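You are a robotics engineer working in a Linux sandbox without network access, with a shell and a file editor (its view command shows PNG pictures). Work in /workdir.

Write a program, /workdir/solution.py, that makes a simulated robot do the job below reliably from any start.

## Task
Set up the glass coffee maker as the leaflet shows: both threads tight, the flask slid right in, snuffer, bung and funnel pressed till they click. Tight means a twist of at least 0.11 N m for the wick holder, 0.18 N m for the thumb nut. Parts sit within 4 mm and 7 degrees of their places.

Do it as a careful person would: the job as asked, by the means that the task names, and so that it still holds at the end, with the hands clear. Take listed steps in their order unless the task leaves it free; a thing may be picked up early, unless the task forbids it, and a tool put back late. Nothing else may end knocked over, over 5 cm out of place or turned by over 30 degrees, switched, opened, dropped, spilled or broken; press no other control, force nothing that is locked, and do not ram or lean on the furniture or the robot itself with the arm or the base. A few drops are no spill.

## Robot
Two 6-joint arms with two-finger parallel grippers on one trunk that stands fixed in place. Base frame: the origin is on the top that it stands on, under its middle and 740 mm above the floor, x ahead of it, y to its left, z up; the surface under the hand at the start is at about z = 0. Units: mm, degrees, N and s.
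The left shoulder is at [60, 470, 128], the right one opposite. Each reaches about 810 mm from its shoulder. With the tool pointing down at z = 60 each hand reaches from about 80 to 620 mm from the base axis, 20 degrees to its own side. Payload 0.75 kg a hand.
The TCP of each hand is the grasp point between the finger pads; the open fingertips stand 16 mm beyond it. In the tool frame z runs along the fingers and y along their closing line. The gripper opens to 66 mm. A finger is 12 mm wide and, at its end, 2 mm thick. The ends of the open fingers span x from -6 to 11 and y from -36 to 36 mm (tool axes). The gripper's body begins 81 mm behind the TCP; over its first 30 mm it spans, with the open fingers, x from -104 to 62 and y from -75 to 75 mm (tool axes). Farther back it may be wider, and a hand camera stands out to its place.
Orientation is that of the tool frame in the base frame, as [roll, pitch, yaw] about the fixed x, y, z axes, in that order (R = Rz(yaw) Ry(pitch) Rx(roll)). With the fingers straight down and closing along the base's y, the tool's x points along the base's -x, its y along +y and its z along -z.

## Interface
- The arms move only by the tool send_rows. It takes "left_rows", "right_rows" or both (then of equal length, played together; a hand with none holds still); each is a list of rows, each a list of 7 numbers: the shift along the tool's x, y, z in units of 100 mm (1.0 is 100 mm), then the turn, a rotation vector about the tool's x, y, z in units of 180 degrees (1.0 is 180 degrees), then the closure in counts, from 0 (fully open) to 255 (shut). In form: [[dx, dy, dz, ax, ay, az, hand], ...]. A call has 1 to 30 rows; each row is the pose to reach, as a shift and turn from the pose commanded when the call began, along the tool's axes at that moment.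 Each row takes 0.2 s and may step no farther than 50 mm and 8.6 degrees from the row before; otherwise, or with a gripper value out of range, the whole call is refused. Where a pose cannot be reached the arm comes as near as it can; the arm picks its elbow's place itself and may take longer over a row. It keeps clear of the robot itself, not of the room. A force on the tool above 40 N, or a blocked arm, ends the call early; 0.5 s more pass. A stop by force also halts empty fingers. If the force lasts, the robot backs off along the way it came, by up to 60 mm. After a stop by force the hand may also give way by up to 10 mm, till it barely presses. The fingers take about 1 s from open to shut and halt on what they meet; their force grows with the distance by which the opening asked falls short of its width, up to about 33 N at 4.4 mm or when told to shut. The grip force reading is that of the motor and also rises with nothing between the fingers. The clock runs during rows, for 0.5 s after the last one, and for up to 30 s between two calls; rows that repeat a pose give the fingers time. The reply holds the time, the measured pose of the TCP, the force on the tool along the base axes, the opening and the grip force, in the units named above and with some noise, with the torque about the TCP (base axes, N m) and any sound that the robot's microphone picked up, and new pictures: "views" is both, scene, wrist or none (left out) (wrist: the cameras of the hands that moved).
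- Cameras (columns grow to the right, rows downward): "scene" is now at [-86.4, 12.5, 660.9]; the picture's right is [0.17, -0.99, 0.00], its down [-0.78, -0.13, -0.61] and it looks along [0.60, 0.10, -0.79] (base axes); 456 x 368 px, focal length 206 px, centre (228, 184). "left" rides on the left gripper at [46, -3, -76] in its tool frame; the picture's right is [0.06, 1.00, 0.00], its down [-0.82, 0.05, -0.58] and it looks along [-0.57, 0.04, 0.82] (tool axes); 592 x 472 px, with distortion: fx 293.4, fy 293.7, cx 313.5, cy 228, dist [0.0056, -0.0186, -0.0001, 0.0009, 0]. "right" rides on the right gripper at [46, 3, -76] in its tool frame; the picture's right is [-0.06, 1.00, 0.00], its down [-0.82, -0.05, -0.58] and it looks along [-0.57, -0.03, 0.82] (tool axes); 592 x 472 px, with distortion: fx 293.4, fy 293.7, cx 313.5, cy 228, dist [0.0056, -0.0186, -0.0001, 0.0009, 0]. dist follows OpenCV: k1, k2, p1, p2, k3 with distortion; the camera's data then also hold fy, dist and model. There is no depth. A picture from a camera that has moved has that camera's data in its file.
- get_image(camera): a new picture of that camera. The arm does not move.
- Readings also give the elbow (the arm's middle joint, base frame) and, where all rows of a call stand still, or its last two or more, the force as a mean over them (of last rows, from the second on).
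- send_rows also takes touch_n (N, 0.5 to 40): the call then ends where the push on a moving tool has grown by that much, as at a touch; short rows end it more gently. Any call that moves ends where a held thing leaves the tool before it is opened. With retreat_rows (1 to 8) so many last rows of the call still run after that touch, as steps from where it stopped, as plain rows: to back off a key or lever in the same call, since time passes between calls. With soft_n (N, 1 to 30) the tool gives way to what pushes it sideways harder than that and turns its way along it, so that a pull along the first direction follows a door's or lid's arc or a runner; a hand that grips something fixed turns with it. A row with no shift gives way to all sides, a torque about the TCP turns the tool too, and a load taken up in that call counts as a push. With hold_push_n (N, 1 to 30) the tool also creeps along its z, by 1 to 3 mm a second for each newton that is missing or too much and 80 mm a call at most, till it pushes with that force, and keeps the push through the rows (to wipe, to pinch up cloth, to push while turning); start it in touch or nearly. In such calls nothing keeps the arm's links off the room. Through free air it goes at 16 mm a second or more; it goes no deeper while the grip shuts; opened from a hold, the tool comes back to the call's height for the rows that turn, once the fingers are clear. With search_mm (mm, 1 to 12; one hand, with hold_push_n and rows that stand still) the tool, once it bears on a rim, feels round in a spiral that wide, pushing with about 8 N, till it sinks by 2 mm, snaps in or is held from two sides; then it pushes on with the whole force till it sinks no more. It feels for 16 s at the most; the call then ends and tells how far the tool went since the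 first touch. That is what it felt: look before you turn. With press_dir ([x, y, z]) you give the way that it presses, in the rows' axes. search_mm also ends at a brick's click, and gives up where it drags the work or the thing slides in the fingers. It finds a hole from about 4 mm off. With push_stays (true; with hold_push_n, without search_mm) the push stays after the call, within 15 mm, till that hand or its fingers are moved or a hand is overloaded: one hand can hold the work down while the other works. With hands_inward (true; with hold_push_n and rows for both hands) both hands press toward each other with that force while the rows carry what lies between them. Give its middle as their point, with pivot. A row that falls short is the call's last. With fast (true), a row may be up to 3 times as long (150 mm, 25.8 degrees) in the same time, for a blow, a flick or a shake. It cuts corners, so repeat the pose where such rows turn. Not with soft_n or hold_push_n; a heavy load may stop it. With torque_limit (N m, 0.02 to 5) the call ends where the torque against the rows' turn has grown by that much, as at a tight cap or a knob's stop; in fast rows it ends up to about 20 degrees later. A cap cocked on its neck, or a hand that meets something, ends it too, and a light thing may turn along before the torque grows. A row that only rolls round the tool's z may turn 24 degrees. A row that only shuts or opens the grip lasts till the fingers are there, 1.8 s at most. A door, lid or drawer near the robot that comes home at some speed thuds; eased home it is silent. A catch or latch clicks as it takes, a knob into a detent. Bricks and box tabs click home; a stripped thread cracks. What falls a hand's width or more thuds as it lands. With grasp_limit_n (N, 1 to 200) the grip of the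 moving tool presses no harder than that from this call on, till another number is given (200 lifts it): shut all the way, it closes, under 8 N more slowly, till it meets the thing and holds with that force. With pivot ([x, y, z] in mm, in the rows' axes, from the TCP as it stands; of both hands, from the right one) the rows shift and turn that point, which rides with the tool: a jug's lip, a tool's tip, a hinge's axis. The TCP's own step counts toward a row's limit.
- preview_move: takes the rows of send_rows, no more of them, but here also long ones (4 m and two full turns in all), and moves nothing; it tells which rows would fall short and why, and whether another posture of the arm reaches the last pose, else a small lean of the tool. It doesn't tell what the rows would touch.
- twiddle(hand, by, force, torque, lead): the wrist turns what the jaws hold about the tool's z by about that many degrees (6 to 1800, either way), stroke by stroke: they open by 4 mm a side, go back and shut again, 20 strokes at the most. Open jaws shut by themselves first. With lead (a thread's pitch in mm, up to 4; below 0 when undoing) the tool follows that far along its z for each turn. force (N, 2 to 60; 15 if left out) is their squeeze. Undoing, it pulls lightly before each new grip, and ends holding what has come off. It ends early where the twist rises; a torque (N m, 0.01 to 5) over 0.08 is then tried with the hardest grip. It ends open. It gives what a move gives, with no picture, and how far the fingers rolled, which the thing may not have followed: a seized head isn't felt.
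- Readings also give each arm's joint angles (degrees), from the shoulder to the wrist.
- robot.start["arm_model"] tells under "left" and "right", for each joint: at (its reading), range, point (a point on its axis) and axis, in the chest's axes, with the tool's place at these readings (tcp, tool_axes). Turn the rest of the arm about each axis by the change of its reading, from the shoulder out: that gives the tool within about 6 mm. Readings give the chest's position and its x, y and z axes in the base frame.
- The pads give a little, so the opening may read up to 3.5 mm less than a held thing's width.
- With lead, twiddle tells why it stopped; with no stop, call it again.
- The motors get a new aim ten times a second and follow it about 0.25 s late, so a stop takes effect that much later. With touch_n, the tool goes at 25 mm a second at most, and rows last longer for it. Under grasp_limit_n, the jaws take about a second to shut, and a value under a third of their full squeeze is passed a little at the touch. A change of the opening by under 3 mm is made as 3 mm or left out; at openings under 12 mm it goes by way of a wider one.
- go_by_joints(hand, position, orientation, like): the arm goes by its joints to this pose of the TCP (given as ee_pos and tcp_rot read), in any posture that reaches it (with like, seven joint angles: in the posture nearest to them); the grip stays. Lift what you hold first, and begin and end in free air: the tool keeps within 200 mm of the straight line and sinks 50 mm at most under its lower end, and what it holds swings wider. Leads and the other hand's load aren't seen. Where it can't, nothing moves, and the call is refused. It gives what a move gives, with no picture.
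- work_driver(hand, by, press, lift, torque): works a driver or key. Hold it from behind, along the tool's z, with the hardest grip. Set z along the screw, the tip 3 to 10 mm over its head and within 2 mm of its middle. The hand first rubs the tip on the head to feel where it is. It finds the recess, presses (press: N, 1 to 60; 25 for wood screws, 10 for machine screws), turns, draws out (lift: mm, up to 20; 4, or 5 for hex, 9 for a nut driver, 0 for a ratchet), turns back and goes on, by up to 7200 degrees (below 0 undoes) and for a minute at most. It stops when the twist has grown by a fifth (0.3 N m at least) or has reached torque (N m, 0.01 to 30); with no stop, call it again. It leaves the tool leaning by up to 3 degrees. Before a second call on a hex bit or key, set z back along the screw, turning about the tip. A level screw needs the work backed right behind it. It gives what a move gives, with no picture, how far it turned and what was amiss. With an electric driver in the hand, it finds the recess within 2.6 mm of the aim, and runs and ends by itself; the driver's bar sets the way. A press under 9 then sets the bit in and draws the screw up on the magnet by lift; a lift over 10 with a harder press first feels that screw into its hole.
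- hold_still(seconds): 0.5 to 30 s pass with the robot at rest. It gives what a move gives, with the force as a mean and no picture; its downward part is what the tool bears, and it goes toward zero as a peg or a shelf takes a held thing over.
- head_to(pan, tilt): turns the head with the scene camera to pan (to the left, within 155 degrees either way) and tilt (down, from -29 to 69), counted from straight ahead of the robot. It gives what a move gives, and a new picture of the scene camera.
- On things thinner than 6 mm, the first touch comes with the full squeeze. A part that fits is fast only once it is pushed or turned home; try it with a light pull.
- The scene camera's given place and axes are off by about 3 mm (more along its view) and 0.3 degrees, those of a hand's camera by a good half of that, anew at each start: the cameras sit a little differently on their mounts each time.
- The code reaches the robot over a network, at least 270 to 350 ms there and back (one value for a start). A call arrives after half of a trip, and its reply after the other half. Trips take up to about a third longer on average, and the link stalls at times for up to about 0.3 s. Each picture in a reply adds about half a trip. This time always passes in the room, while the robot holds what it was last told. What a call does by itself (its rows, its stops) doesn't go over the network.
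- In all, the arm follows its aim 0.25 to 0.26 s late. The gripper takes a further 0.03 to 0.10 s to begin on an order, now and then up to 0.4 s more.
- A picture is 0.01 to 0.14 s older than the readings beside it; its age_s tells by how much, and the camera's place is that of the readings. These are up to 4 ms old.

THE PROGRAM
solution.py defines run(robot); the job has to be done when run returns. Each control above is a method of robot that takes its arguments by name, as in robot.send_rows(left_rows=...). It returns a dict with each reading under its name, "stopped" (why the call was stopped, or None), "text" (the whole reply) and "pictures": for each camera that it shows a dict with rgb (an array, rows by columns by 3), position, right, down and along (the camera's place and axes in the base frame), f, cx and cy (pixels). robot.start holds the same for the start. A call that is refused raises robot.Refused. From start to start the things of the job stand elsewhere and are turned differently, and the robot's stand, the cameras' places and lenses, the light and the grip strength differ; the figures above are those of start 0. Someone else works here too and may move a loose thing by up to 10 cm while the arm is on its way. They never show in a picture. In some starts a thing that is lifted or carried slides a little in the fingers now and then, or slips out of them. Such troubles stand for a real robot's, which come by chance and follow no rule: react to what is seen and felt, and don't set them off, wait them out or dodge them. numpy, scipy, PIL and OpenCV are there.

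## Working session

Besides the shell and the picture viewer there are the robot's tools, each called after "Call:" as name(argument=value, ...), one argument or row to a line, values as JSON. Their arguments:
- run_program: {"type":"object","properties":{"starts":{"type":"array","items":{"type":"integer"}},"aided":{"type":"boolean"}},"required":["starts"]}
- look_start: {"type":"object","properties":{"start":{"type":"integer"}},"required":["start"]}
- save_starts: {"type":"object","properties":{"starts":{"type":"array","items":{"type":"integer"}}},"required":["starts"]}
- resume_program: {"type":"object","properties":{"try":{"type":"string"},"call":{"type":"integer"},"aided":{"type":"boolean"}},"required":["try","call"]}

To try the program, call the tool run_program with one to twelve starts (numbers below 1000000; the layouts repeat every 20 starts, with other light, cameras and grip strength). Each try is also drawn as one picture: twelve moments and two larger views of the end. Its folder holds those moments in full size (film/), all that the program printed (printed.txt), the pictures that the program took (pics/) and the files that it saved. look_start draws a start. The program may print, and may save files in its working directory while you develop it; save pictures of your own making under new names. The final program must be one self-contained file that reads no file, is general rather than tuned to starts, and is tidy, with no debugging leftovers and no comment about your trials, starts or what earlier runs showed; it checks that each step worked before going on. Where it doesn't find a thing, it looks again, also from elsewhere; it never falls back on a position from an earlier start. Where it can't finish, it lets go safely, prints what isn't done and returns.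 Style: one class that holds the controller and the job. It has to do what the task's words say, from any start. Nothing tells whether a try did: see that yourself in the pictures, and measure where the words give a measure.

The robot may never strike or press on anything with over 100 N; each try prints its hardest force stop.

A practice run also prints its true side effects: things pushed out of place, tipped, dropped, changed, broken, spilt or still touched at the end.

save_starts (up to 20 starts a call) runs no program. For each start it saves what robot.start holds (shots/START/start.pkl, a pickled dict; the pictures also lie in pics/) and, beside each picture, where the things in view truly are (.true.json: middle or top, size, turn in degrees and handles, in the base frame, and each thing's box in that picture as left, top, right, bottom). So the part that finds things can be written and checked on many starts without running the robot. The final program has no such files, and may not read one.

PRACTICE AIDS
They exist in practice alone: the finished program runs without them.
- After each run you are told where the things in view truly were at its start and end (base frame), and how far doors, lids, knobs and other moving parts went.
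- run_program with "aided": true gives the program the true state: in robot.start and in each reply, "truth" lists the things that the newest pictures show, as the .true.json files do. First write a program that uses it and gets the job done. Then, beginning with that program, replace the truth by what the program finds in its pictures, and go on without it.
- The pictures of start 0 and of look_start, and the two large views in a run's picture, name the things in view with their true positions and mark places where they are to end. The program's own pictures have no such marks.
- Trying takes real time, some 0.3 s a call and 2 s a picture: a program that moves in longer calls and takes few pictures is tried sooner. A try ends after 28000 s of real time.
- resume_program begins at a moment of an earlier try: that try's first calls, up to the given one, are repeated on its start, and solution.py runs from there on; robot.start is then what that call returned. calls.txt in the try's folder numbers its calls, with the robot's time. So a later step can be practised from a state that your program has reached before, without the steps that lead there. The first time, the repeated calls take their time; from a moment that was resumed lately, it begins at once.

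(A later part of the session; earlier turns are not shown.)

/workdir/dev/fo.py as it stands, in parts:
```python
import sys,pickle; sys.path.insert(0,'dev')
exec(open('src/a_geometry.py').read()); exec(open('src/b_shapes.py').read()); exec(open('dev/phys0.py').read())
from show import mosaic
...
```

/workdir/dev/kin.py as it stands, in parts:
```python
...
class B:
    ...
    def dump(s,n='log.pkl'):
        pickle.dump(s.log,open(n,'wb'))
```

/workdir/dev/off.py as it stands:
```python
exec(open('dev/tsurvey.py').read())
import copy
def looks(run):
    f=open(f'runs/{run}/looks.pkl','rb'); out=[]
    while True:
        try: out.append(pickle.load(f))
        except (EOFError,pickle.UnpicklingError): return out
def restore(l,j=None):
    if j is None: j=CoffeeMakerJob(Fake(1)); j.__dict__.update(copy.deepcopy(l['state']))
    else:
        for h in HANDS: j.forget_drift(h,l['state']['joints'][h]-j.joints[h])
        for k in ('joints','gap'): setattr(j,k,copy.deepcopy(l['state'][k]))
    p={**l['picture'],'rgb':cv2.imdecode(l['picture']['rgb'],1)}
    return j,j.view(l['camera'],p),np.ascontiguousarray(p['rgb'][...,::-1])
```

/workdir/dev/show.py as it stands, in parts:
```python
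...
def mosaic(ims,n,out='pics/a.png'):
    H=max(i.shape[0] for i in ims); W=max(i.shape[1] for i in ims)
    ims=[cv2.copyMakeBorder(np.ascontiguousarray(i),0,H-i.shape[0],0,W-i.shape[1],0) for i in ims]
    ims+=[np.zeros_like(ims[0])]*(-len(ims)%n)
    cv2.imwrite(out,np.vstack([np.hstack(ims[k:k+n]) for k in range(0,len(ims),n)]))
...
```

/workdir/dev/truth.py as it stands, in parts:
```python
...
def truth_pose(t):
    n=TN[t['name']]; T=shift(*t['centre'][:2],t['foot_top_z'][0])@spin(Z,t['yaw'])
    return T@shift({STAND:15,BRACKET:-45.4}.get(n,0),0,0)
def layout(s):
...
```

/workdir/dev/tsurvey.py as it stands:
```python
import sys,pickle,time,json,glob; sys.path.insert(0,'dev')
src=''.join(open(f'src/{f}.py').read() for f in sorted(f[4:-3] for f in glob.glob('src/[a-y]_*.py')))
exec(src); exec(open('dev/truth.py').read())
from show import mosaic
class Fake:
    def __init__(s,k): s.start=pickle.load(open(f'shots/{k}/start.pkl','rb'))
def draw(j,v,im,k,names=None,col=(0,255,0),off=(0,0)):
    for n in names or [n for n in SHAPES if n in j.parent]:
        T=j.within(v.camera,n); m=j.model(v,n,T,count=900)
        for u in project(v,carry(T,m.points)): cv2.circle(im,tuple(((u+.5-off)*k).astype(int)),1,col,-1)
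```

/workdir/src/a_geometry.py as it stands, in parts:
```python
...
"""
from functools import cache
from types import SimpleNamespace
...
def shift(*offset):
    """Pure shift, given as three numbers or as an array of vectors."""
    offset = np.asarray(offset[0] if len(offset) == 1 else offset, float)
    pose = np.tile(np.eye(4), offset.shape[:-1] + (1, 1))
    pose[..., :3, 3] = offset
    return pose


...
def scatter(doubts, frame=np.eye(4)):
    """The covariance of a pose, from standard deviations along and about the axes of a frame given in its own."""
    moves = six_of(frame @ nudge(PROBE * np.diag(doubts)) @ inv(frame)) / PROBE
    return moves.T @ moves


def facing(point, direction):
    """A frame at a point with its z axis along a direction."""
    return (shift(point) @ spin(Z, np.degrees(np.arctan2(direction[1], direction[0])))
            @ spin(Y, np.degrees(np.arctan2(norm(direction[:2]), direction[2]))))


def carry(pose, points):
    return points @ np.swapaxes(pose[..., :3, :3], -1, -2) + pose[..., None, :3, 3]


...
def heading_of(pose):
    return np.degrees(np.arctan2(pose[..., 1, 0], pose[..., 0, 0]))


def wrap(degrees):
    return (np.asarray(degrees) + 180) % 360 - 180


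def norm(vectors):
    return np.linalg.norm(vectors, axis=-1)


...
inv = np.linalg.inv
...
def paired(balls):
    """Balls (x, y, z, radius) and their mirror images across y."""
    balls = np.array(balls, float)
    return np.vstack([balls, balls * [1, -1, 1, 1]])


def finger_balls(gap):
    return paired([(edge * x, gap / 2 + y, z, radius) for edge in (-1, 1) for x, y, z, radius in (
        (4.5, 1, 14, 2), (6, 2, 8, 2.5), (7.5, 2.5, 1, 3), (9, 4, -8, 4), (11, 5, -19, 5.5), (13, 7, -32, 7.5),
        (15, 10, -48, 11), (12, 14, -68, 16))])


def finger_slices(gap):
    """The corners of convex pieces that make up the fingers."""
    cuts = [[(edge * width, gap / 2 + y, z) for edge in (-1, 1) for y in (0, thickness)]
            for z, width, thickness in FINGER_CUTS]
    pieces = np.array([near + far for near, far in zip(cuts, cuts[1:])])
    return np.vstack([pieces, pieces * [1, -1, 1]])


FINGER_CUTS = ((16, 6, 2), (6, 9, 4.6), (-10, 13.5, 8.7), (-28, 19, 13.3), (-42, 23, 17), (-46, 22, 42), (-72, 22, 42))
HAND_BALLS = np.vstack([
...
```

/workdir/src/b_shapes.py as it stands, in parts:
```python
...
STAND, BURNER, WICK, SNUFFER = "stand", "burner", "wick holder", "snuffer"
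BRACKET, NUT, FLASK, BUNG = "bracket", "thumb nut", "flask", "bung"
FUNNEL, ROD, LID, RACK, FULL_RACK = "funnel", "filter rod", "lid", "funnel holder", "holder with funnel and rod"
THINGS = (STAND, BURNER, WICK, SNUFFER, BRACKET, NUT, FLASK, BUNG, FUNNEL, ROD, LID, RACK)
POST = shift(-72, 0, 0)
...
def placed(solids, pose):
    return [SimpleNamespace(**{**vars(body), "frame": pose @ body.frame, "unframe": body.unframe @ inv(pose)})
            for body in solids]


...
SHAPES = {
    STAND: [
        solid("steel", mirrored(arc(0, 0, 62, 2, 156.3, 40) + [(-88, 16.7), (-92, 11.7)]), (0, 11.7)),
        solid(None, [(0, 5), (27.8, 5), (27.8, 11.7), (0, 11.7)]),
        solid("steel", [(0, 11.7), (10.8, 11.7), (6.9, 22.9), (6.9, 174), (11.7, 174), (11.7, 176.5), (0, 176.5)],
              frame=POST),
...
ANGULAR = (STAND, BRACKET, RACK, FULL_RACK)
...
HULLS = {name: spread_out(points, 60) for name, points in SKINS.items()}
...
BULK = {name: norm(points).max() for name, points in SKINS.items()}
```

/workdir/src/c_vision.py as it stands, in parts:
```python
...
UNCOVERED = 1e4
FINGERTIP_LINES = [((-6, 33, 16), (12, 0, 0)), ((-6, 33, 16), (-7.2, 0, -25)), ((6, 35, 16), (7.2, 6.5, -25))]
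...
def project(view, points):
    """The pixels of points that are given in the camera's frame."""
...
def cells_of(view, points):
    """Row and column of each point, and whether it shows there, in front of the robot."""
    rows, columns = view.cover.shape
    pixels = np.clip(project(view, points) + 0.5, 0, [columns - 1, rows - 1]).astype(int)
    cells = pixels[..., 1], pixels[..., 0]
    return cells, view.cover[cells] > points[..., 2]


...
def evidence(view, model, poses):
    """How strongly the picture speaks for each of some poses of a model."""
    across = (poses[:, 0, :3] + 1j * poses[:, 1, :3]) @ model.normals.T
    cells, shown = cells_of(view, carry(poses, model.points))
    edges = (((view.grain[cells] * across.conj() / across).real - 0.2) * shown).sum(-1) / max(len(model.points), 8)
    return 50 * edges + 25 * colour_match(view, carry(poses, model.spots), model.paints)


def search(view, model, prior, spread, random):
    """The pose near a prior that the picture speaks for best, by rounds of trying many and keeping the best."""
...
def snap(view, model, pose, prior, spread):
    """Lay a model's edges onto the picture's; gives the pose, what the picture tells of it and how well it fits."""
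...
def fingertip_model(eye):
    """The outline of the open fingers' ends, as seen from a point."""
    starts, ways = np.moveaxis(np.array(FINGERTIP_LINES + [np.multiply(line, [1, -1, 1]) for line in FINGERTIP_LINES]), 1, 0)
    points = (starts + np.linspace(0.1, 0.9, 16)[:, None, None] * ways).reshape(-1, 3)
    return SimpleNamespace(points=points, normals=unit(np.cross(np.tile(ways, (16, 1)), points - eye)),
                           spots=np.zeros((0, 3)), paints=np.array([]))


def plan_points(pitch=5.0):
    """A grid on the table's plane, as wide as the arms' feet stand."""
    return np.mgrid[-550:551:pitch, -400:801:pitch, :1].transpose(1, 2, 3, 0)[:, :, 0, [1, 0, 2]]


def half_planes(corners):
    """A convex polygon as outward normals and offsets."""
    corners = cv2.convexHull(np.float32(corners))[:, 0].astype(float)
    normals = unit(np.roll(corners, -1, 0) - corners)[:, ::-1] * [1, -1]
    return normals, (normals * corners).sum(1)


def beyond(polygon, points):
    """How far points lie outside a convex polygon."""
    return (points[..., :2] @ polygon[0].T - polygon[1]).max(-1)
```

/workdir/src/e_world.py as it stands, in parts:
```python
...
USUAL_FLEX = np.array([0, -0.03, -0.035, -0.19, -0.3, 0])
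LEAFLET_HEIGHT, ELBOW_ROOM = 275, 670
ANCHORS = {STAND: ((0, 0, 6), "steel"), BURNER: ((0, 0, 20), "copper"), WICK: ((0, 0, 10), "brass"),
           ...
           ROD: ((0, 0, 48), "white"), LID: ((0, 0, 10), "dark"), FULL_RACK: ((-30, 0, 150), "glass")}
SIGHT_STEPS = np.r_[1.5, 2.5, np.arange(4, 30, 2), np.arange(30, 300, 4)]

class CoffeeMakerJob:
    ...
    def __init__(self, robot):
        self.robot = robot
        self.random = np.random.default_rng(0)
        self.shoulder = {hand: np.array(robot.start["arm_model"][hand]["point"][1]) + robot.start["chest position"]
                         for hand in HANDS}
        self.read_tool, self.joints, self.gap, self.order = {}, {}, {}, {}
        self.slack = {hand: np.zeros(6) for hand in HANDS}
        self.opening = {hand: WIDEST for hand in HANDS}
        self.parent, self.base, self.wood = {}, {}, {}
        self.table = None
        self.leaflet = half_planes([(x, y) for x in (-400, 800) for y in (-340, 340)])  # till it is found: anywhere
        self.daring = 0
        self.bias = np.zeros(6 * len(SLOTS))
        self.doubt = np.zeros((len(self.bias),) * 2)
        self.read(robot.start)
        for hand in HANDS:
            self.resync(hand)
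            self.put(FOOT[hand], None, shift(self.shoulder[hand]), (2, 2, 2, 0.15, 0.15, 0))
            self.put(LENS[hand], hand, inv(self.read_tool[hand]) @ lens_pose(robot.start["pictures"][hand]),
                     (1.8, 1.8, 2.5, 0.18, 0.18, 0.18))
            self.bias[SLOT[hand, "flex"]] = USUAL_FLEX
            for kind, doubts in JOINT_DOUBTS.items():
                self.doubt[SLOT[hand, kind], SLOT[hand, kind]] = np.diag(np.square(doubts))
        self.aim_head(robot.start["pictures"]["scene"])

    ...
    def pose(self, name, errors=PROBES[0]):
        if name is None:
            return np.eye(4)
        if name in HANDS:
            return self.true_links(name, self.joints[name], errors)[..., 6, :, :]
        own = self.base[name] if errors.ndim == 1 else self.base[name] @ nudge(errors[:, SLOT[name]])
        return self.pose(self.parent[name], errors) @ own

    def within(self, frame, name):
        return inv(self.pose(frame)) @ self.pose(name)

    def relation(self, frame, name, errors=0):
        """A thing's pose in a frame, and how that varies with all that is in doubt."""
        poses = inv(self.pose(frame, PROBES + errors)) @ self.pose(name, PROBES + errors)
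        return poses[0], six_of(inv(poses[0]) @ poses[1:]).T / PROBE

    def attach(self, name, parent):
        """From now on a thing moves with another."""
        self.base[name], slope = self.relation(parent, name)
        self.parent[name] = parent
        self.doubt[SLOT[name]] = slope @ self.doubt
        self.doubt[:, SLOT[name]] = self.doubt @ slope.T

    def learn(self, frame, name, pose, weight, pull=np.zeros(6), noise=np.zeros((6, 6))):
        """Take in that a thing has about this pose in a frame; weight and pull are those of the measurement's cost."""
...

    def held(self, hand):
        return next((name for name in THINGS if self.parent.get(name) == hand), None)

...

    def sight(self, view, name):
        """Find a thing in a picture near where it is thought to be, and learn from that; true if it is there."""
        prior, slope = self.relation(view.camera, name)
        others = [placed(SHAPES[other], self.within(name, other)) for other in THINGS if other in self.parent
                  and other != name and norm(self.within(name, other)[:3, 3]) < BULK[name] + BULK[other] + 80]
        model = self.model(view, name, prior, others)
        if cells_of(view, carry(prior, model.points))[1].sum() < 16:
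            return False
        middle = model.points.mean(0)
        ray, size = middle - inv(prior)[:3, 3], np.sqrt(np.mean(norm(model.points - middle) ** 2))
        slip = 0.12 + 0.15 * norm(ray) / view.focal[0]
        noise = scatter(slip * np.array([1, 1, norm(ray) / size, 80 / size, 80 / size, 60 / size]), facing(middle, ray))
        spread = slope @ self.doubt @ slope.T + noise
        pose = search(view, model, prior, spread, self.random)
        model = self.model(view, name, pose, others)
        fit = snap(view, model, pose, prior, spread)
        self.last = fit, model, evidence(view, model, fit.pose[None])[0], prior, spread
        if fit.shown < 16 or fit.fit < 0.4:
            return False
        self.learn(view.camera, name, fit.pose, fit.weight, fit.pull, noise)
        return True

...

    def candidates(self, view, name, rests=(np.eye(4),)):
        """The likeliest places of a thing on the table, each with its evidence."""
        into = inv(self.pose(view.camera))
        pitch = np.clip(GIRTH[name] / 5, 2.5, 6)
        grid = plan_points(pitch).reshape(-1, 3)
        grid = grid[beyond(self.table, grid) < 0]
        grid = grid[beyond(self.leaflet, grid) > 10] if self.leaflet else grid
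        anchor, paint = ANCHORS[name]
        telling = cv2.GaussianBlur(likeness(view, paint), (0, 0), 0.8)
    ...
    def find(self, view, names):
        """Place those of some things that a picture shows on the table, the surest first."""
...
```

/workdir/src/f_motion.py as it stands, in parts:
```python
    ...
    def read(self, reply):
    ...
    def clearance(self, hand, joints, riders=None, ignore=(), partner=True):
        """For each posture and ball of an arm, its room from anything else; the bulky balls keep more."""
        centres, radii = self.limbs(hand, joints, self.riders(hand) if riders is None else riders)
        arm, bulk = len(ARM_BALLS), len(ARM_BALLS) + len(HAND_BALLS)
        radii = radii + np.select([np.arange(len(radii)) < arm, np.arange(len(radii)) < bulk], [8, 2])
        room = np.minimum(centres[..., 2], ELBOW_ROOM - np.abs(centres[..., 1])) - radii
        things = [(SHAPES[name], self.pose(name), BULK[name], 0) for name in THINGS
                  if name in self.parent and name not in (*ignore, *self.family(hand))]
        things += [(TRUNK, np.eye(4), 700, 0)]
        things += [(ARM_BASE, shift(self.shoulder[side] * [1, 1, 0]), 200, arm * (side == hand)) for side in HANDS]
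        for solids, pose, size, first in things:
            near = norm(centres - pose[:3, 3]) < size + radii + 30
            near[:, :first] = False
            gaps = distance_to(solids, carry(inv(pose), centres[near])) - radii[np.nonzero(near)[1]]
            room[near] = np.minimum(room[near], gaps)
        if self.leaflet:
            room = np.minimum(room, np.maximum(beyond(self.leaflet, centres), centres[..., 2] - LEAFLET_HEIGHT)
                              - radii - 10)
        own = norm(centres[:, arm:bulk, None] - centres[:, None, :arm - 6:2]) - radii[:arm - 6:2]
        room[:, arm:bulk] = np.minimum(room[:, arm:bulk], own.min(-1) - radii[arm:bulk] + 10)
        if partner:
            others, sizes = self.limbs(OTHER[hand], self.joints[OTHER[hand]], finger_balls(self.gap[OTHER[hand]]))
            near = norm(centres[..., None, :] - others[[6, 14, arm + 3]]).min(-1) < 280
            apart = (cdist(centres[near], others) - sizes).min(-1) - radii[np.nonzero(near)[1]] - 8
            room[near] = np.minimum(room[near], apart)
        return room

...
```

View /workdir/pics/a.png

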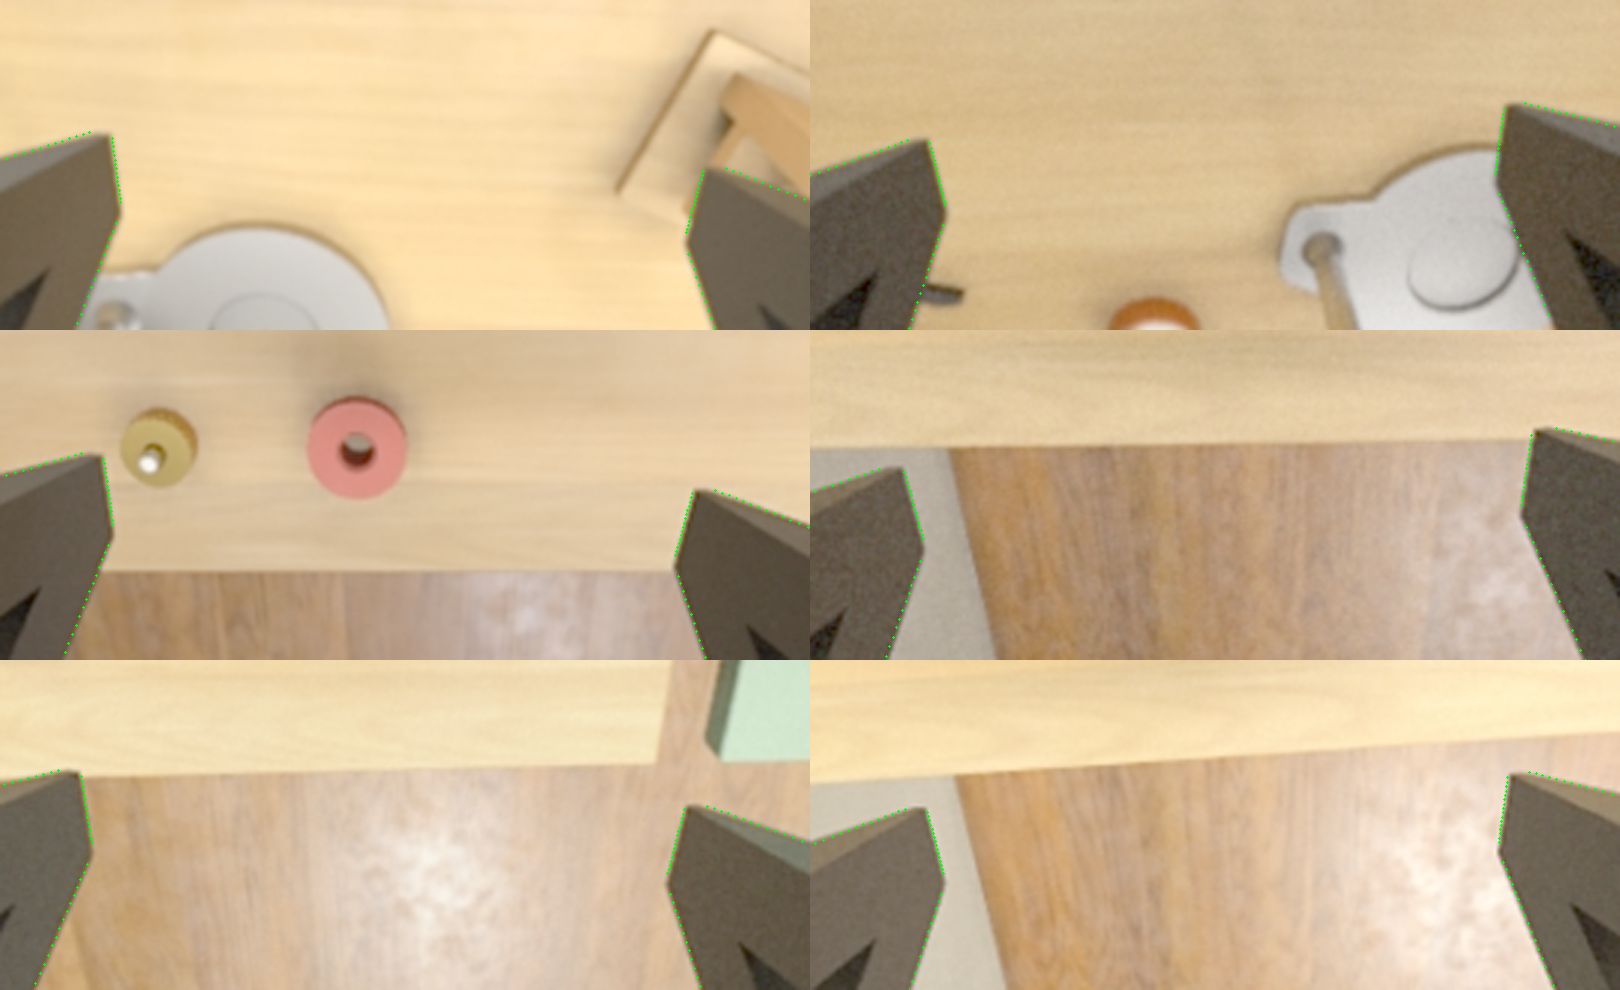

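```bash
cd /workdir; python3 dev/t8.py "[((-1.2, 33, 16), (9.4, 0, 0)), ((-1.2, 33, 16), (-4.2, 0, -25)), ((8.2, 34, 16), (5.9, 6.8, -25))]"; python3 dev/t8.py "[((-1.2, 33, 16), (9.4, 0, 0)), ((-1.2, 33, 16), (-4.2, 0, -25)), ((8.2, 34.5, 16), (5.9, 6.0, -25))]"
```

```text
left mean [ 0.61 -0.37  0.3  -0.03 -0.03  0.09] sd [1.61 0.85 1.91 0.05 0.03 0.09]
[[-0.08 -0.09 -0.09 -0.1  -0.1  -0.09]
 [-0.31 -0.32 -0.33 -0.34 -0.36 -0.38]
 [-0.04  0.01  0.02  0.04  0.07  0.09]
 [ 0.05  0.07  0.08  0.09  0.11  0.12]
 [ 0.3   0.31  0.31  0.29  0.27  0.29]
 [-0.02 -0.03 -0.05 -0.07 -0.08 -0.1 ]]
right mean [ 0.68  0.03  0.61  0.03 -0.03 -0.09] sd [1.61 1.16 1.54 0.05 0.03 0.09]
[[-0.04 -0.06 -0.08 -0.1  -0.12 -0.13]
 [-0.31 -0.29 -0.27 -0.27 -0.25 -0.22]
 [ 0.02  0.04  0.04  0.07  0.1   0.12]
 [ 0.09  0.1   0.09  0.09  0.09  0.08]
 [ 0.29  0.32  0.34  0.36  0.39  0.41]
 [ 0.02 -0.01 -0.01 -0.03 -0.06 -0.08]]
[0.65 0.67 0.69 0.71]
left mean [ 0.57 -0.37  0.3  -0.03 -0.06  0.08] sd [1.62 0.85 1.91 0.04 0.03 0.08]
[[-0.08 -0.08 -0.09 -0.1  -0.1  -0.09]
 [-0.29 -0.29 -0.31 -0.33 -0.36 -0.37]
 [-0.08 -0.03  0.01  0.07  0.12  0.17]
 [ 0.05  0.07  0.08  0.09  0.11  0.12]
 [ 0.27  0.3   0.29  0.27  0.26  0.27]
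 [ 0.03 -0.01 -0.05 -0.1  -0.14 -0.19]]
right mean [ 0.64  0.03  0.61  0.03 -0.06 -0.08] sd [1.62 1.16 1.54 0.05 0.02 0.08]
[[-0.04 -0.06 -0.08 -0.1  -0.12 -0.13]
 [-0.28 -0.26 -0.26 -0.25 -0.22 -0.2 ]
 [-0.03  0.01  0.05  0.11  0.17  0.21]
 [ 0.09  0.1   0.09  0.09  0.09  0.08]
 [ 0.27  0.3   0.33  0.35  0.38  0.4 ]
 [ 0.06  0.02 -0.01 -0.05 -0.12 -0.15]]
[0.62 0.64 0.67 0.7 ]
```

```bash
cd /workdir; python3 dev/t8.py "[((-1.6, 33, 16), (10.4, 0, 0)), ((-1.6, 33, 16), (-4.6, 0, -25)), ((9, 34, 16), (5.9, 7.0, -25))]";  python3 dev/t8.py "[((-2, 33, 16), (11, 0, 0)), ((-2, 33, 16), (-4.6, 0, -25)), ((9.2, 34, 16), (5.9, 7.0, -25))]"
```

```text
left mean [ 0.05 -0.39 -0.22 -0.04 -0.01  0.07] sd [1.59 0.84 1.88 0.05 0.04 0.09]
[[ 0.09  0.09  0.09  0.09  0.08  0.08]
 [ 0.14  0.17  0.18  0.19  0.19  0.21]
 [-0.12 -0.1  -0.08 -0.06 -0.04 -0.02]
 [-0.11 -0.11 -0.1  -0.09 -0.07 -0.06]
 [-0.09 -0.11 -0.15 -0.19 -0.22 -0.25]
 [ 0.06  0.05  0.04  0.03  0.01  0.01]]
right mean [ 0.13  0.05  0.06  0.05 -0.01 -0.08] sd [1.59 1.16 1.56 0.06 0.03 0.09]
[[ 0.14  0.13  0.11  0.09  0.07  0.05]
 [ 0.08  0.13  0.16  0.2   0.25  0.29]
 [-0.06 -0.05 -0.04 -0.03 -0.01  0.01]
 [-0.07 -0.08 -0.08 -0.08 -0.09 -0.09]
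 [-0.15 -0.16 -0.17 -0.18 -0.18 -0.2 ]
 [ 0.09  0.09  0.08  0.07  0.04  0.03]]
[0.69 0.75 0.78 0.81]
left mean [-0.17 -0.39 -0.17 -0.04 -0.01  0.08] sd [1.58 0.84 1.88 0.05 0.04 0.09]
[[ 0.    0.08  0.06  0.07  0.06  0.06]
 [ 0.45  0.48  0.49  0.5   0.51  0.52]
 [-0.11 -0.09 -0.07 -0.05 -0.03 -0.01]
 [-0.04 -0.1  -0.09 -0.07 -0.06 -0.04]
 [-0.37 -0.38 -0.43 -0.46 -0.49 -0.52]
 [ 0.05  0.04  0.03  0.02  0.01  0.01]]
right mean [-0.1   0.05  0.12  0.04 -0.01 -0.08] sd [1.59 1.16 1.55 0.05 0.03 0.09]
[[ 0.07  0.12  0.09  0.07  0.05  0.03]
 [ 0.37  0.41  0.44  0.48  0.53  0.57]
 [-0.05 -0.05 -0.04 -0.02 -0.    0.01]
 [ 0.02 -0.06 -0.06 -0.06 -0.07 -0.08]
 [-0.46 -0.47 -0.48 -0.48 -0.5  -0.51]
 [ 0.08  0.08  0.07  0.05  0.03  0.03]]
[0.6  0.65 0.67 0.68]
```

```bash
cd /workdir; python3 dev/t8.py "[((-1.5, 33, 16), (10.2, 0, 0)), ((-1.5, 33, 16), (-4.3, 0, -25)), ((8.8, 34, 16), (5.9, 7.1, -25))]"
```

```text
left mean [ 0.14 -0.39 -0.03 -0.05 -0.01  0.08] sd [1.59 0.83 1.88 0.06 0.04 0.1 ]
[[ 0.03  0.03  0.02  0.02  0.01  0.01]
 [ 0.04  0.05  0.04  0.03  0.02  0.01]
 [-0.06 -0.05 -0.03 -0.02 -0.01  0.01]
 [-0.06 -0.04 -0.03 -0.02 -0.01  0.01]
 [-0.01 -0.01 -0.02 -0.04 -0.05 -0.06]
 [ 0.02  0.01  0.01  0.   -0.01 -0.01]]
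right mean [ 0.22  0.06  0.25  0.07 -0.01 -0.08] sd [1.59 1.15 1.55 0.07 0.04 0.09]
[[ 0.09  0.06  0.05  0.03  0.01 -0.  ]
 [-0.01  0.02  0.02  0.04  0.07  0.09]
 [-0.02 -0.02 -0.02 -0.01  0.01  0.02]
 [-0.01 -0.01 -0.01 -0.01 -0.02 -0.03]
 [-0.06 -0.05 -0.04 -0.02 -0.   -0.01]
 [ 0.05  0.04  0.04  0.02  0.    0.  ]]
[0.86 0.92 0.96 0.98]
```

```bash
cd /workdir; python3 - <<'E'
import re
s=open('src/c_vision.py').read()
s=re.sub(r"FINGERTIP_LINES = .*", "FINGERTIP_LINES = [((-1.5, 33, 16), (10.2, 0, 0)), ((-1.5, 33, 16), (-4.3, 0, -25)), ((8.8, 34, 16), (5.9, 7.1, -25))]", s)
open('src/c_vision.py','w').write(s)
E
cat > dev/t9.py <<'E'
exec(open('dev/off.py').read())
ims=[]
for r in ('037_start1','037_start17','037_start20','037_start9'):
    j,v,im=restore(looks(r)[0])
    P=np.mgrid[800:-401:-4,800:-801:-4,:1].transpose(1,2,3,0)[:,:,0].astype(float)
    Q=carry(inv(j.pose(v.camera)),P); u=project(v,Q).astype(np.float32)
    w=cv2.remap(im,u,None,cv2.INTER_LINEAR); w[~cells_of(v,Q)[1]]//=3
    ims+=[im,w]
mosaic(ims,4)
E
python3 dev/t9.py
```

```text
(no output)
```

View /workdir/pics/a.png

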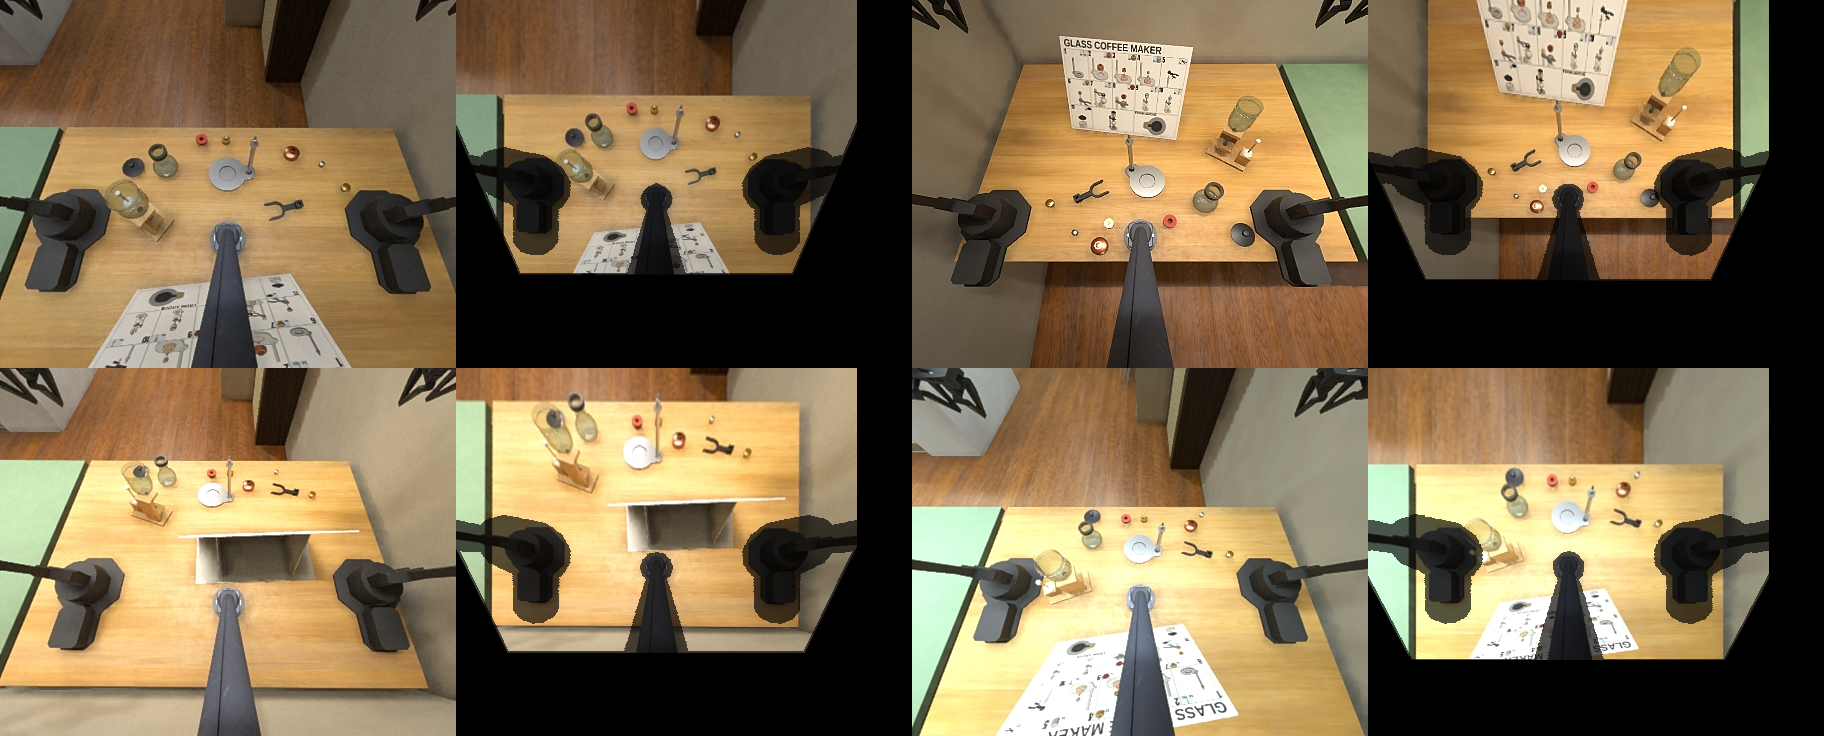

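```bash
cd /workdir; cp -r src old/src_c6; python3 - <<'E'
import re
def sub(path,a,b,n=1):
    s=open(path).read(); assert a in s,(path,a); open(path,'w').write(s.replace(a,b,n))
# fingers: slightly off-centre toward +x
sub('src/a_geometry.py','''    return paired([(edge * x, gap / 2 + y, z, radius) for edge in (-1, 1) for x, y, z, radius in (
        (4.5, 1, 14, 2), (6, 2, 8, 2.5), (7.5, 2.5, 1, 3), (9, 4, -8, 4), (11, 5, -19, 5.5), (13, 7, -32, 7.5),
        (15, 10, -48, 11), (12, 14, -68, 16))])''','''    return paired([(1.5 + edge * x, gap / 2 + y, z, radius) for edge in (-1, 1) for x, y, z, radius in (
        (5.5, 1, 14, 2), (6, 2, 8, 2.5), (7.5, 2.5, 1, 3), (9, 4, -8, 4), (11, 5, -19, 5.5), (13, 7, -32, 7.5),
        (15, 10, -48, 11), (12, 14, -68, 16))])''')
sub('src/a_geometry.py','[[(edge * width, gap / 2 + y, z)','[[(3 + edge * width, gap / 2 + y, z)')
sub('src/a_geometry.py','FINGER_CUTS = ((16, 6, 2), (6, 9, 4.6), (-10, 13.5, 8.7), (-28, 19, 13.3),','FINGER_CUTS = ((16, 6, 2), (6, 8.5, 4.6), (-10, 12, 8.7), (-28, 17, 13.3),')
sub('src/c_vision.py','''    """A grid on the table's plane, as wide as the arms' feet stand."""
    return np.mgrid[-550:551:pitch,''','''    """A grid on the table's plane, all round the robot."""
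    return np.mgrid[-700:701:pitch,''')
sub('src/c_vision.py','''    starts, ways = np.moveaxis(np.array(FINGERTIP_LINES + [np.multiply(line, [1, -1, 1]) for line in FINGERTIP_LINES]), 1, 0)
''','''    starts, ways = np.moveaxis(np.vstack([FINGERTIP_LINES, np.multiply(FINGERTIP_LINES, [1, -1, 1])]), 1, 0)
''')
p='src/e_world.py'
sub(p,'LEAFLET_HEIGHT, ELBOW_ROOM = 275, 670','LEAFLET_HEIGHT, OVERHANG = 275, 35')
sub(p,'''        self.table = None
''','''        self.lost = set()
        self.table, self.sides = None, (-560, 560)
''')
sub(p,'''        self.daring = 0
''','''        self.daring, self.heard = 0, ""
        self.turned = dict.fromkeys(THREADS, 0)
''')
sub(p,'''    def held(self, hand):''','''    def pin(self, name, parent, pose, doubts):
        """Take in that a thing rests on another with this pose."""
        self.attach(name, parent)
        self.learn(parent, name, pose, np.diag(1 / np.square(doubts)))

    def known(self, name):
        return name in self.parent and name not in self.lost and self.parent[name] not in self.lost

    def held(self, hand):''')
s=open(p).read()
a=s.index('    def sight(self'); b=s.index('    def candidates(')
s=s[:a]+'''    def fit_fingers(self, hand):
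        """Find how a hand's camera sits, from where it sees the open fingers."""
        view = self.view(hand)
        view.cover[1:-1, 1:-1] = UNCOVERED
        prior, slope = self.relation(view.camera, hand)
        model, spread = fingertip_model(inv(prior)[:3, 3]), slope @ self.doubt @ slope.T
        fit = snap(view, model, search(view, model, prior, spread, self.random), prior, spread)
        if fit.fit > 0.7:
            self.learn(view.camera, hand, fit.pose, fit.weight, fit.pull, scatter((0.3, 0.2, 0.5, 0.2, 0.2, 0.2)))

    def sight(self, view, name):
        """Seek a thing in a picture near where it is thought to be and learn from it; None if too little shows."""
        prior, slope = self.relation(view.camera, name)
        others = [placed(SHAPES[other], self.within(name, other)) for other in THINGS if other in self.parent
                  and other != name and norm(self.within(name, other)[:3, 3]) < BULK[name] + BULK[other] + 80]
        model = self.model(view, name, prior, others)
        if cells_of(view, carry(prior, model.points))[1].sum() < 24:
            return None
        middle = model.points.mean(0)
        ray, size = middle - inv(prior)[:3, 3], np.sqrt(np.mean(norm(model.points - middle) ** 2))
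        slip = 0.12 + 0.15 * norm(ray) / view.focal[0]
        noise = scatter(slip * np.array([1, 1, norm(ray) / size, 80 / size, 80 / size, 60 / size]), facing(middle, ray))
        spread = slope @ self.doubt @ slope.T + noise
        pose = search(view, model, prior, spread, self.random)
        model = self.model(view, name, pose, others)
        fit = snap(view, model, pose, prior, spread)
        self.last = fit, model, evidence(view, model, fit.pose[None])[0], prior, spread
        if fit.shown < 24 or fit.fit < LEAST_FIT.get(name, 0.55):
            return False
        self.learn(view.camera, name, fit.pose, fit.weight, fit.pull, noise)
        return True

    def look(self, camera):
        """Take a picture, sight what it should show and seek in it what is missing."""
        view = self.view(camera)
        hulls = {name: carry(self.within(view.camera, name), HULLS[name]) for name in THINGS if name in self.parent}
        share = {name: (cells_of(view, hull)[1] & (norm(hull) < FARTHEST[camera])).mean() for name, hull in hulls.items()}
        names = sorted(filter(share.get, share), key=lambda name: -share[name] * BULK[name] / norm(hulls[name]).mean())
        before, trials = (self.bias, self.doubt, self.base), []
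        for first in range(min(len(names), 3) or 1):
            self.bias, self.doubt, self.base = (store.copy() for store in before)
            verdicts = {name: self.sight(view, name) for name in names[first:] + names[:first]}
            seen = [name for name in verdicts if verdicts[name]]
            absent = [name for name in verdicts if verdicts[name] is False and share[name] > 0.7]
            trials.append((seen, absent, self.bias, self.doubt, self.base))
            if len(absent) < max(len(seen), 1):  # else the first may have been moved and misled the rest
                break
        view.seen, absent, self.bias, self.doubt, self.base = max(trials, key=lambda trial: len(trial[0]))
        self.lost = self.lost.union(name for name in absent if self.parent[name] is None).difference(view.seen)
        view.seen += self.find(view)
        return view

    def survey_table(self, view):
        """Find the table's edges, square to the robot, and the leaflet, the one big thing on it."""
        points = plan_points()
        xs, ys = points[0, :, 0], points[:, 0, 1]
        cells, shown = cells_of(view, carry(inv(self.pose(view.camera)), points))
        light, red, yellow = np.moveaxis((view.hues - view.wood)[cells], -1, 0)
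        pale = shown & (yellow + 0.15 * np.clip(light, -0.7, 0.3) < -0.19)
        wood, ahead = shown & ~pale & (red > -0.12), (xs > 200) & (xs < 380)
        self.sides = ys[wood[:, ahead].sum(1) > 0.6 * shown[:, ahead].sum(1)][[0, -1]]
        seen = wood.sum(0) > 30
        tones = np.interp(xs, xs[seen], np.ma.median(np.ma.array(light - 2 * red, mask=~wood), 0)[seen])
        steps = np.convolve(np.pad(tones, 8, "edge"), np.sign(np.arange(-8, 9)) / 8, "valid")
        edges = [xs[(sense * steps * beside).argmax()] if (sense * steps * beside).max() > 0.2 else end
                 for sense, beside, end in ((-1, xs < -30, xs[0]), (1, xs > 250, xs[-1]))]
        self.table = half_planes([(x, y) for x in edges for y in self.sides])
        pale = np.uint8(pale & (beyond(self.table, points) < -10))
        pales, woods = (cv2.blur(np.float32(mask), (29, 29)) for mask in (pale, wood))
        near = cv2.dilate(np.uint8((pales > 0.2) & (pales > 5 * woods)), np.ones((37, 37)))
        big = cv2.morphologyEx(pale & near, cv2.MORPH_OPEN, np.ones((6, 6)))
        self.leaflet = half_planes(points[big > 0][:, :2]) if big.any() else None

'''+s[b:]
s=s.replace('SIGHT_STEPS =','''LEAST_FIT = {FLASK: 0.42, FUNNEL: 0.35, RACK: 0.35}
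FARTHEST = {"left": 520, "right": 520, "scene": 1100}
SIGHT_STEPS =''')
open(p,'w').write(s)
sub('src/f_motion.py','''        room = np.minimum(centres[..., 2], ELBOW_ROOM - np.abs(centres[..., 1])) - radii
''','''        inside = np.minimum(centres[..., 1] - self.sides[0], self.sides[1] - centres[..., 1]) + OVERHANG + 8
        room = np.minimum(centres[..., 2], inside) - radii
''')
E
cat dev/t1.py; cat dev/t5.py; grep -n "heard" -r runs/028_start1/printed.txt runs/032_start1/printed.txt runs/01[5-8]_start1/printed.txt | cut -c1-300; head -12 runs/037_start1/calls.txt | cut -c1-200
```

```text
exec(open('dev/tsurvey.py').read())
ims=[]
for s in map(int,sys.argv[1:]):
    t0=time.time(); f=Fake(s); j=CoffeeMakerJob(f); v=j.view('scene',f.start['pictures']['scene']); j.survey_table(v)
    im=np.ascontiguousarray(f.start['pictures']['scene']['rgb'][...,::-1])
    P=plan_points(); into=inv(j.pose(v.camera)); c,sh=cells_of(v,carry(into,P))
    plan=im[c]*(0.4+0.6*sh[...,None]); plan=plan.astype(np.uint8)
    plan[np.abs(beyond(j.table,P))<4]=(0,255,0)
    if j.leaflet: plan[np.abs(beyond(j.leaflet,P))<4]=(0,0,255)
    for fn in glob.glob(f'shots/{s}/pics/000_scene.true.json'):
        for t in json.load(open(fn))['things']:
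            if t['name']=='leaflet':
                T=shift(t['centre'])@spin(Z,t['yaw']); b=carry(T,np.array([(a*t['size'][0]/2,b*t['size'][1]/2,0) for a,b in((1,1),(1,-1),(-1,-1),(-1,1))]))
                plan[np.abs(beyond(half_planes(b[:,:2]),P))<3]=(255,0,0)
                print(s,'leaflet out by',beyond(j.leaflet,b).max().round() if j.leaflet else None,t['centre'],t['size'],t['yaw'],'table',np.c_[j.table[0],j.table[1]].round(1).tolist(),round(time.time()-t0,2))
    plan=np.ascontiguousarray(plan.transpose(1,0,2)[::-1,::-1]); cv2.putText(plan,str(s),(5,20),0,.7,(0,255,255),2); ims.append(plan)
mosaic(ims,5)
exec(open('dev/tsurvey.py').read())
DEBUG=len(sys.argv)<4
for s in map(int,sys.argv[1:]):
    t0=time.time(); f=Fake(s); j=CoffeeMakerJob(f); v=j.view('scene',f.start['pictures']['scene']); j.survey_table(v); L=layout(s); out=[]
    for g in ((STAND,LID,FLASK,BUNG,BURNER,BRACKET),(FULL_RACK,),(NUT,WICK,SNUFFER)): j.find(v,g)
    for n in THINGS:
        if n in IN_RACK or n not in L: continue
        if n not in j.parent: out.append(n+' missing'); continue
        d=norm((j.pose(n)-L[n])[:2,3]); a=abs(wrap(heading_of(j.pose(n))-heading_of(L[n])))*(n in ANGULAR)
        if d>11 or a>6: out.append(f'{n} {d:.0f} {a:.0f}'+''.join(' =='+m for m in L if norm((j.pose(n)-L[m])[:2,3])<12))
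    print(f'{s:2}',out,round(time.time()-t0,1),flush=True)
runs/028_start1/printed.txt:18:push15 t1055.3 [231.   -2.  208.7] F [0.82, 0.46, 7.84] M [-0.06, 0.08, 0.01] g 39.8 32.2 bung[231.0, -2.0, 201.0] y99.0 t1 flask[231.0, -3.0, 139.0] y91.0 t0 heard: snap
runs/032_start1/printed.txt:27:push15 t1179.2 [268.4  25.2 310.9] F [1.46, -0.16, 12.25] M [-0.39, 0.01, 0.11] g 4.2 32.0 funnel[232.0, 3.0, 212.0] y38.0 t8 bung[232.0, 2.0, 202.0] y107.0 t7 heard: snap
runs/018_start1/printed.txt:14:push t432.6 [219.    1.3  58. ] F [1.06, 1.22, 10.24] M [-0.02, -0.07, 0.06] g 16.6 31.5 snuffer[220.0, 1.0, 56.0] y150.0 t0 heard: snap
1 1.3 s head_to
2 5.5 s send_rows
3 9.2 s send_rows
4 9.5 s get_image
5 20.8 s send_rows
6 21.1 s get_image
7 26.3 s send_rows
8 26.7 s get_image
9 30.4 s send_rows
10 30.8 s get_image
11 35.6 s send_rows
12 36.0 s get_image
```

```bash
cd /workdir; cat > src/d_task.py <<'E'


# --------------------------------------------------------------- the task

# What a part goes on, its pose there, how far above that it begins to enter, the height and width at which it is
# gripped, and the push that seats it. Threaded parts are given where they rest on the start of their threads.
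Step = namedtuple("Step", "base seat entry grip width push")
STEPS = {
    BURNER: Step(STAND, shift(0, 0, 6), 6, 17, 52, 4),
    WICK: Step(BURNER, shift(0, 0, 30.5), 5.5, 11.5, 30.6, 4),
    SNUFFER: Step(WICK, shift(0, 0, 14.8), 12.2, 12, 18, 24),
    BRACKET: Step(STAND, POST @ shift(0, 0, 176), 31, 12, 23.2, 5),
    NUT: Step(STAND, POST @ shift(0, 0, 201.7), 5.3, 16, 27.6, 4),
    FLASK: Step(BRACKET, shift(72, 0, -100), 4, 120, 51.8, 0),
    BUNG: Step(FLASK, shift(0, 0, 113.7), 12.3, 22, 42, 26),
    FUNNEL: Step(BUNG, shift(0, 0, -87.7), 112, 212, 2.5, 24),
    ROD: Step(FUNNEL, shift(0, 0, 90), 127, 110, 13, 0),
    LID: Step(FUNNEL, shift(0, 0, 212), 5, 28, 20.4, 0),
}
CLICKING = (SNUFFER, BUNG, FUNNEL)

# Degrees till a thread seats, mm a turn, N m a degree from there on, the twist to reach and the push while turning.
Thread = namedtuple("Thread", "run pitch stiffness twist push")
THREADS = {WICK: Thread(720, 2, 0.007, 0.15, 15), NUT: Thread(2160, 1, 0.013, 0.27, 3)}
E
sed -i 's/^from functools import cache/from collections import namedtuple\nfrom functools import cache/' src/a_geometry.py
cat > dev/t10.py <<'E'
exec(open('dev/off.py').read())
R=[]
def ev(j,v,L,tag):
    cam=j.pose(v.camera)
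    for n in (STAND,LID,FLASK,BUNG,BURNER,BRACKET,FULL_RACK,NUT,WICK,SNUFFER):
        for sc,p in j.candidates(v,n):
            if sc<3: continue
            T=inv(cam)@p; m=j.model(v,n,T); f=snap(v,m,T,T,scatter([1,1,1,1,1,1]))
            near=min(L,key=lambda k:norm((L[k]-p)[:2,3])); d=norm((L[near]-p)[:2,3])
            ok=n in L and norm((L[n]-p)[:2,3])<(14 if n not in ANGULAR else 20) and (n not in ANGULAR or abs(wrap(heading_of(p)-heading_of(L[n])))<10)
            R.append((v.camera=='scene camera',n,ok,sc,f.fit,f.shown,norm(T[:3,3]),near if d<50 else '-',tag))
for r in sys.argv[1:]:
    Ls=looks(r); s=int(r.split('start')[1]); L=layout(s)
    for i,l in enumerate(Ls):
        for t in l['truth'] or []:
            if t['name'] in TN: L[TN[t['name']]]=truth_pose(t)
        if i in (6,7,8,14,15,16): continue
        jj=restore(Ls[min(i+1,len(Ls)-1)])[0] if i else None
        if i: jj.lost=set(); jj.joints=dict(l['state']['joints']); jj.gap=dict(l['state']['gap'])
        j,v,im=restore(l,jj)
        if not i: j.survey_table(v); print(r,j.sides); tab=j.table
        j.table=tab
        ev(j,v,L,(r[4:],i))
pickle.dump(R,open('dev/R.pkl','wb'))
for sc in (True,False):
  for n in (STAND,LID,FLASK,BUNG,BURNER,BRACKET,FULL_RACK,NUT,WICK,SNUFFER):
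    print('scene' if sc else 'hand',n)
    for ok in (True,False):
        rows=sorted([r for r in R if r[:3]==(sc,n,ok)],key=lambda r:-r[3])
        print('   ',ok,' '.join(f"{r[3]:.0f}/{r[4]*100:.0f}@{r[6]/10:.0f}"+('' if ok else r[7][:4]) for r in (rows[::max(1,len(rows)//10)] if ok else rows[:8])))
E
time python3 dev/t10.py 037_start1 037_start17 037_start9
```

```text
037_start1 [-615.  615.]
037_start17 [-660.  560.]
037_start9 [-620.  615.]
scene stand
    True 39/77@71 35/72@72 35/69@72 34/72@72 33/70@71 32/70@71 32/68@71
    False 22/58@71stan 21/46@71stan 21/52@71stan 20/54@71stan 19/44@72stan 18/49@71stan 18/45@71stan 17/49@73stan
scene lid
    True 47/86@80 47/86@80 46/85@80 45/86@80 43/86@80 41/88@73 40/88@73 40/88@73 35/75@82 33/78@82 32/78@82
    False 30/71@71flas 27/66@72flas 23/52@80- 23/50@74- 20/61@76flas 20/62@76flas 19/57@74- 17/68@75flas
scene flask
    True 31/77@71 31/77@71 30/73@76 28/64@75 28/66@75
    False 11/50@66burn 10/44@69- 7/43@93- 6/10@91- 6/41@72- 6/41@79- 6/41@92- 6/33@74-
scene bung
    True 41/82@67 31/80@79 30/79@79 28/78@78 25/83@78
    False 
scene burner
    True 29/63@79 29/62@79 27/78@66 25/65@79
    False 19/39@67bung 16/46@78bung 13/47@78bung 13/42@79bung 7/38@78burn 7/33@78burn
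scene bracket
    True 30/78@72 30/73@71 25/73@71 20/72@75
    False 16/50@81lid 13/49@80lid 12/34@80- 12/21@91- 12/34@117- 11/48@71flas 10/24@122- 10/20@92-
scene holder with funnel and rod
    True 21/60@83 20/63@83 18/54@71 14/56@71
    False 16/45@71funn 16/48@83funn 15/45@82funn 15/40@70funn 15/51@82funn 14/41@70funn 13/53@85funn 12/45@84funn
scene thumb nut
    True 30/88@79 27/88@74 18/90@78
    False 45/79@67wick 33/53@75filt 32/72@66burn 30/73@78wick 29/61@86filt 23/75@79wick 21/29@74filt 17/64@71funn
scene wick holder
    True 33/79@67 13/81@79 12/70@78
    False 25/63@75filt 21/60@86filt 20/50@66burn 17/37@74filt 14/26@71stan 13/27@72stan 12/22@73stan 12/54@80thum
scene snuffer
    True 34/87@69
    False 31/74@66burn 30/71@67wick 29/70@71- 26/79@73filt 24/69@75filt 23/80@79- 22/69@75filt 22/75@76-
hand stand
    True 45/67@32 43/65@32 43/69@32 41/69@22 40/76@32 39/75@32 38/65@31 37/77@32 35/69@22 35/65@32 30/80@32 23/80@43
    False 39/62@22stan 36/58@22stan 36/61@22stan 36/57@22stan 36/70@32stan 36/52@22stan 35/58@22stan 35/66@32stan
hand lid
    True 54/98@29 53/97@29 53/97@29 53/98@29 51/81@33 50/80@34 49/81@33 49/77@43 33/52@41 31/52@41
    False 26/41@33flas 25/39@31flas 23/40@31flas 23/39@33flas 22/31@35- 20/31@31flas 20/29@34flas 19/19@42stan
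hand flask
    True 35/63@31 21/62@33 17/63@32 17/64@32 17/61@34 13/60@34 10/67@38 8/55@39 7/46@36
    False 10/25@61- 9/22@47- 9/35@63- 8/22@61- 8/18@57- 7/18@60- 7/14@44- 7/30@35-
hand bung
    True 51/61@29 51/61@29 49/70@29 48/74@26 48/75@27 47/74@34 47/76@37 47/74@34 46/78@36 45/75@37 37/68@26 21/79@38 19/26@36
    False 11/34@35burn 11/43@37burn 10/37@36burn 6/35@41burn 4/38@41burn
hand burner
    True 44/78@29 43/78@29 43/71@39 42/70@39 42/71@39 42/74@39 42/72@39 41/72@39 40/74@36 40/74@36 38/64@29 22/39@35 19/79@30
    False 11/26@30burn 10/25@37burn 7/28@37bung 7/26@43- 5/23@39burn 5/22@30bung 4/21@29bung 4/28@36bung
hand bracket
    True 40/79@31 34/79@40 9/80@33 8/69@30 7/70@30
    False 15/21@33- 15/27@34- 14/24@36- 14/19@34- 13/28@34- 13/19@23stan 13/22@32snuf 13/24@33flas
hand holder with funnel and rod
    True 24/41@31
    False 14/31@30funn 13/28@31funn 13/30@32funn 11/32@32funn 11/27@32funn 11/28@32funn 10/28@30funn 9/13@33-
hand thumb nut
    True 44/79@31 44/85@28 41/84@29 41/83@36 28/48@36 19/45@29
    False 44/51@29wick 40/32@29wick 38/42@30wick 37/42@31wick 35/46@35wick 35/50@35wick 35/53@29wick 34/49@31wick
hand wick holder
    True 45/84@29 44/76@29 43/76@30 43/86@29 40/80@37 38/80@36 38/79@35 36/81@36 34/75@29 32/75@25 32/81@31 20/77@25 15/83@34
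    False 26/36@31filt 21/37@29thum 20/35@36thum 19/27@31filt 19/28@29burn 18/41@28thum 18/31@31filt 16/16@22stan
hand snuffer
    True 46/84@28 44/82@28 40/70@31 36/73@31 35/92@40 35/92@43 34/91@46 34/83@37 30/94@47 26/77@28
    False 49/67@29lid 48/76@29lid 38/81@29bung 37/85@29bung 33/46@33funn 33/47@32- 33/52@31stan 32/45@33-
real	2m49.270s
user	4m48.460s
sys	0m0.343s
```

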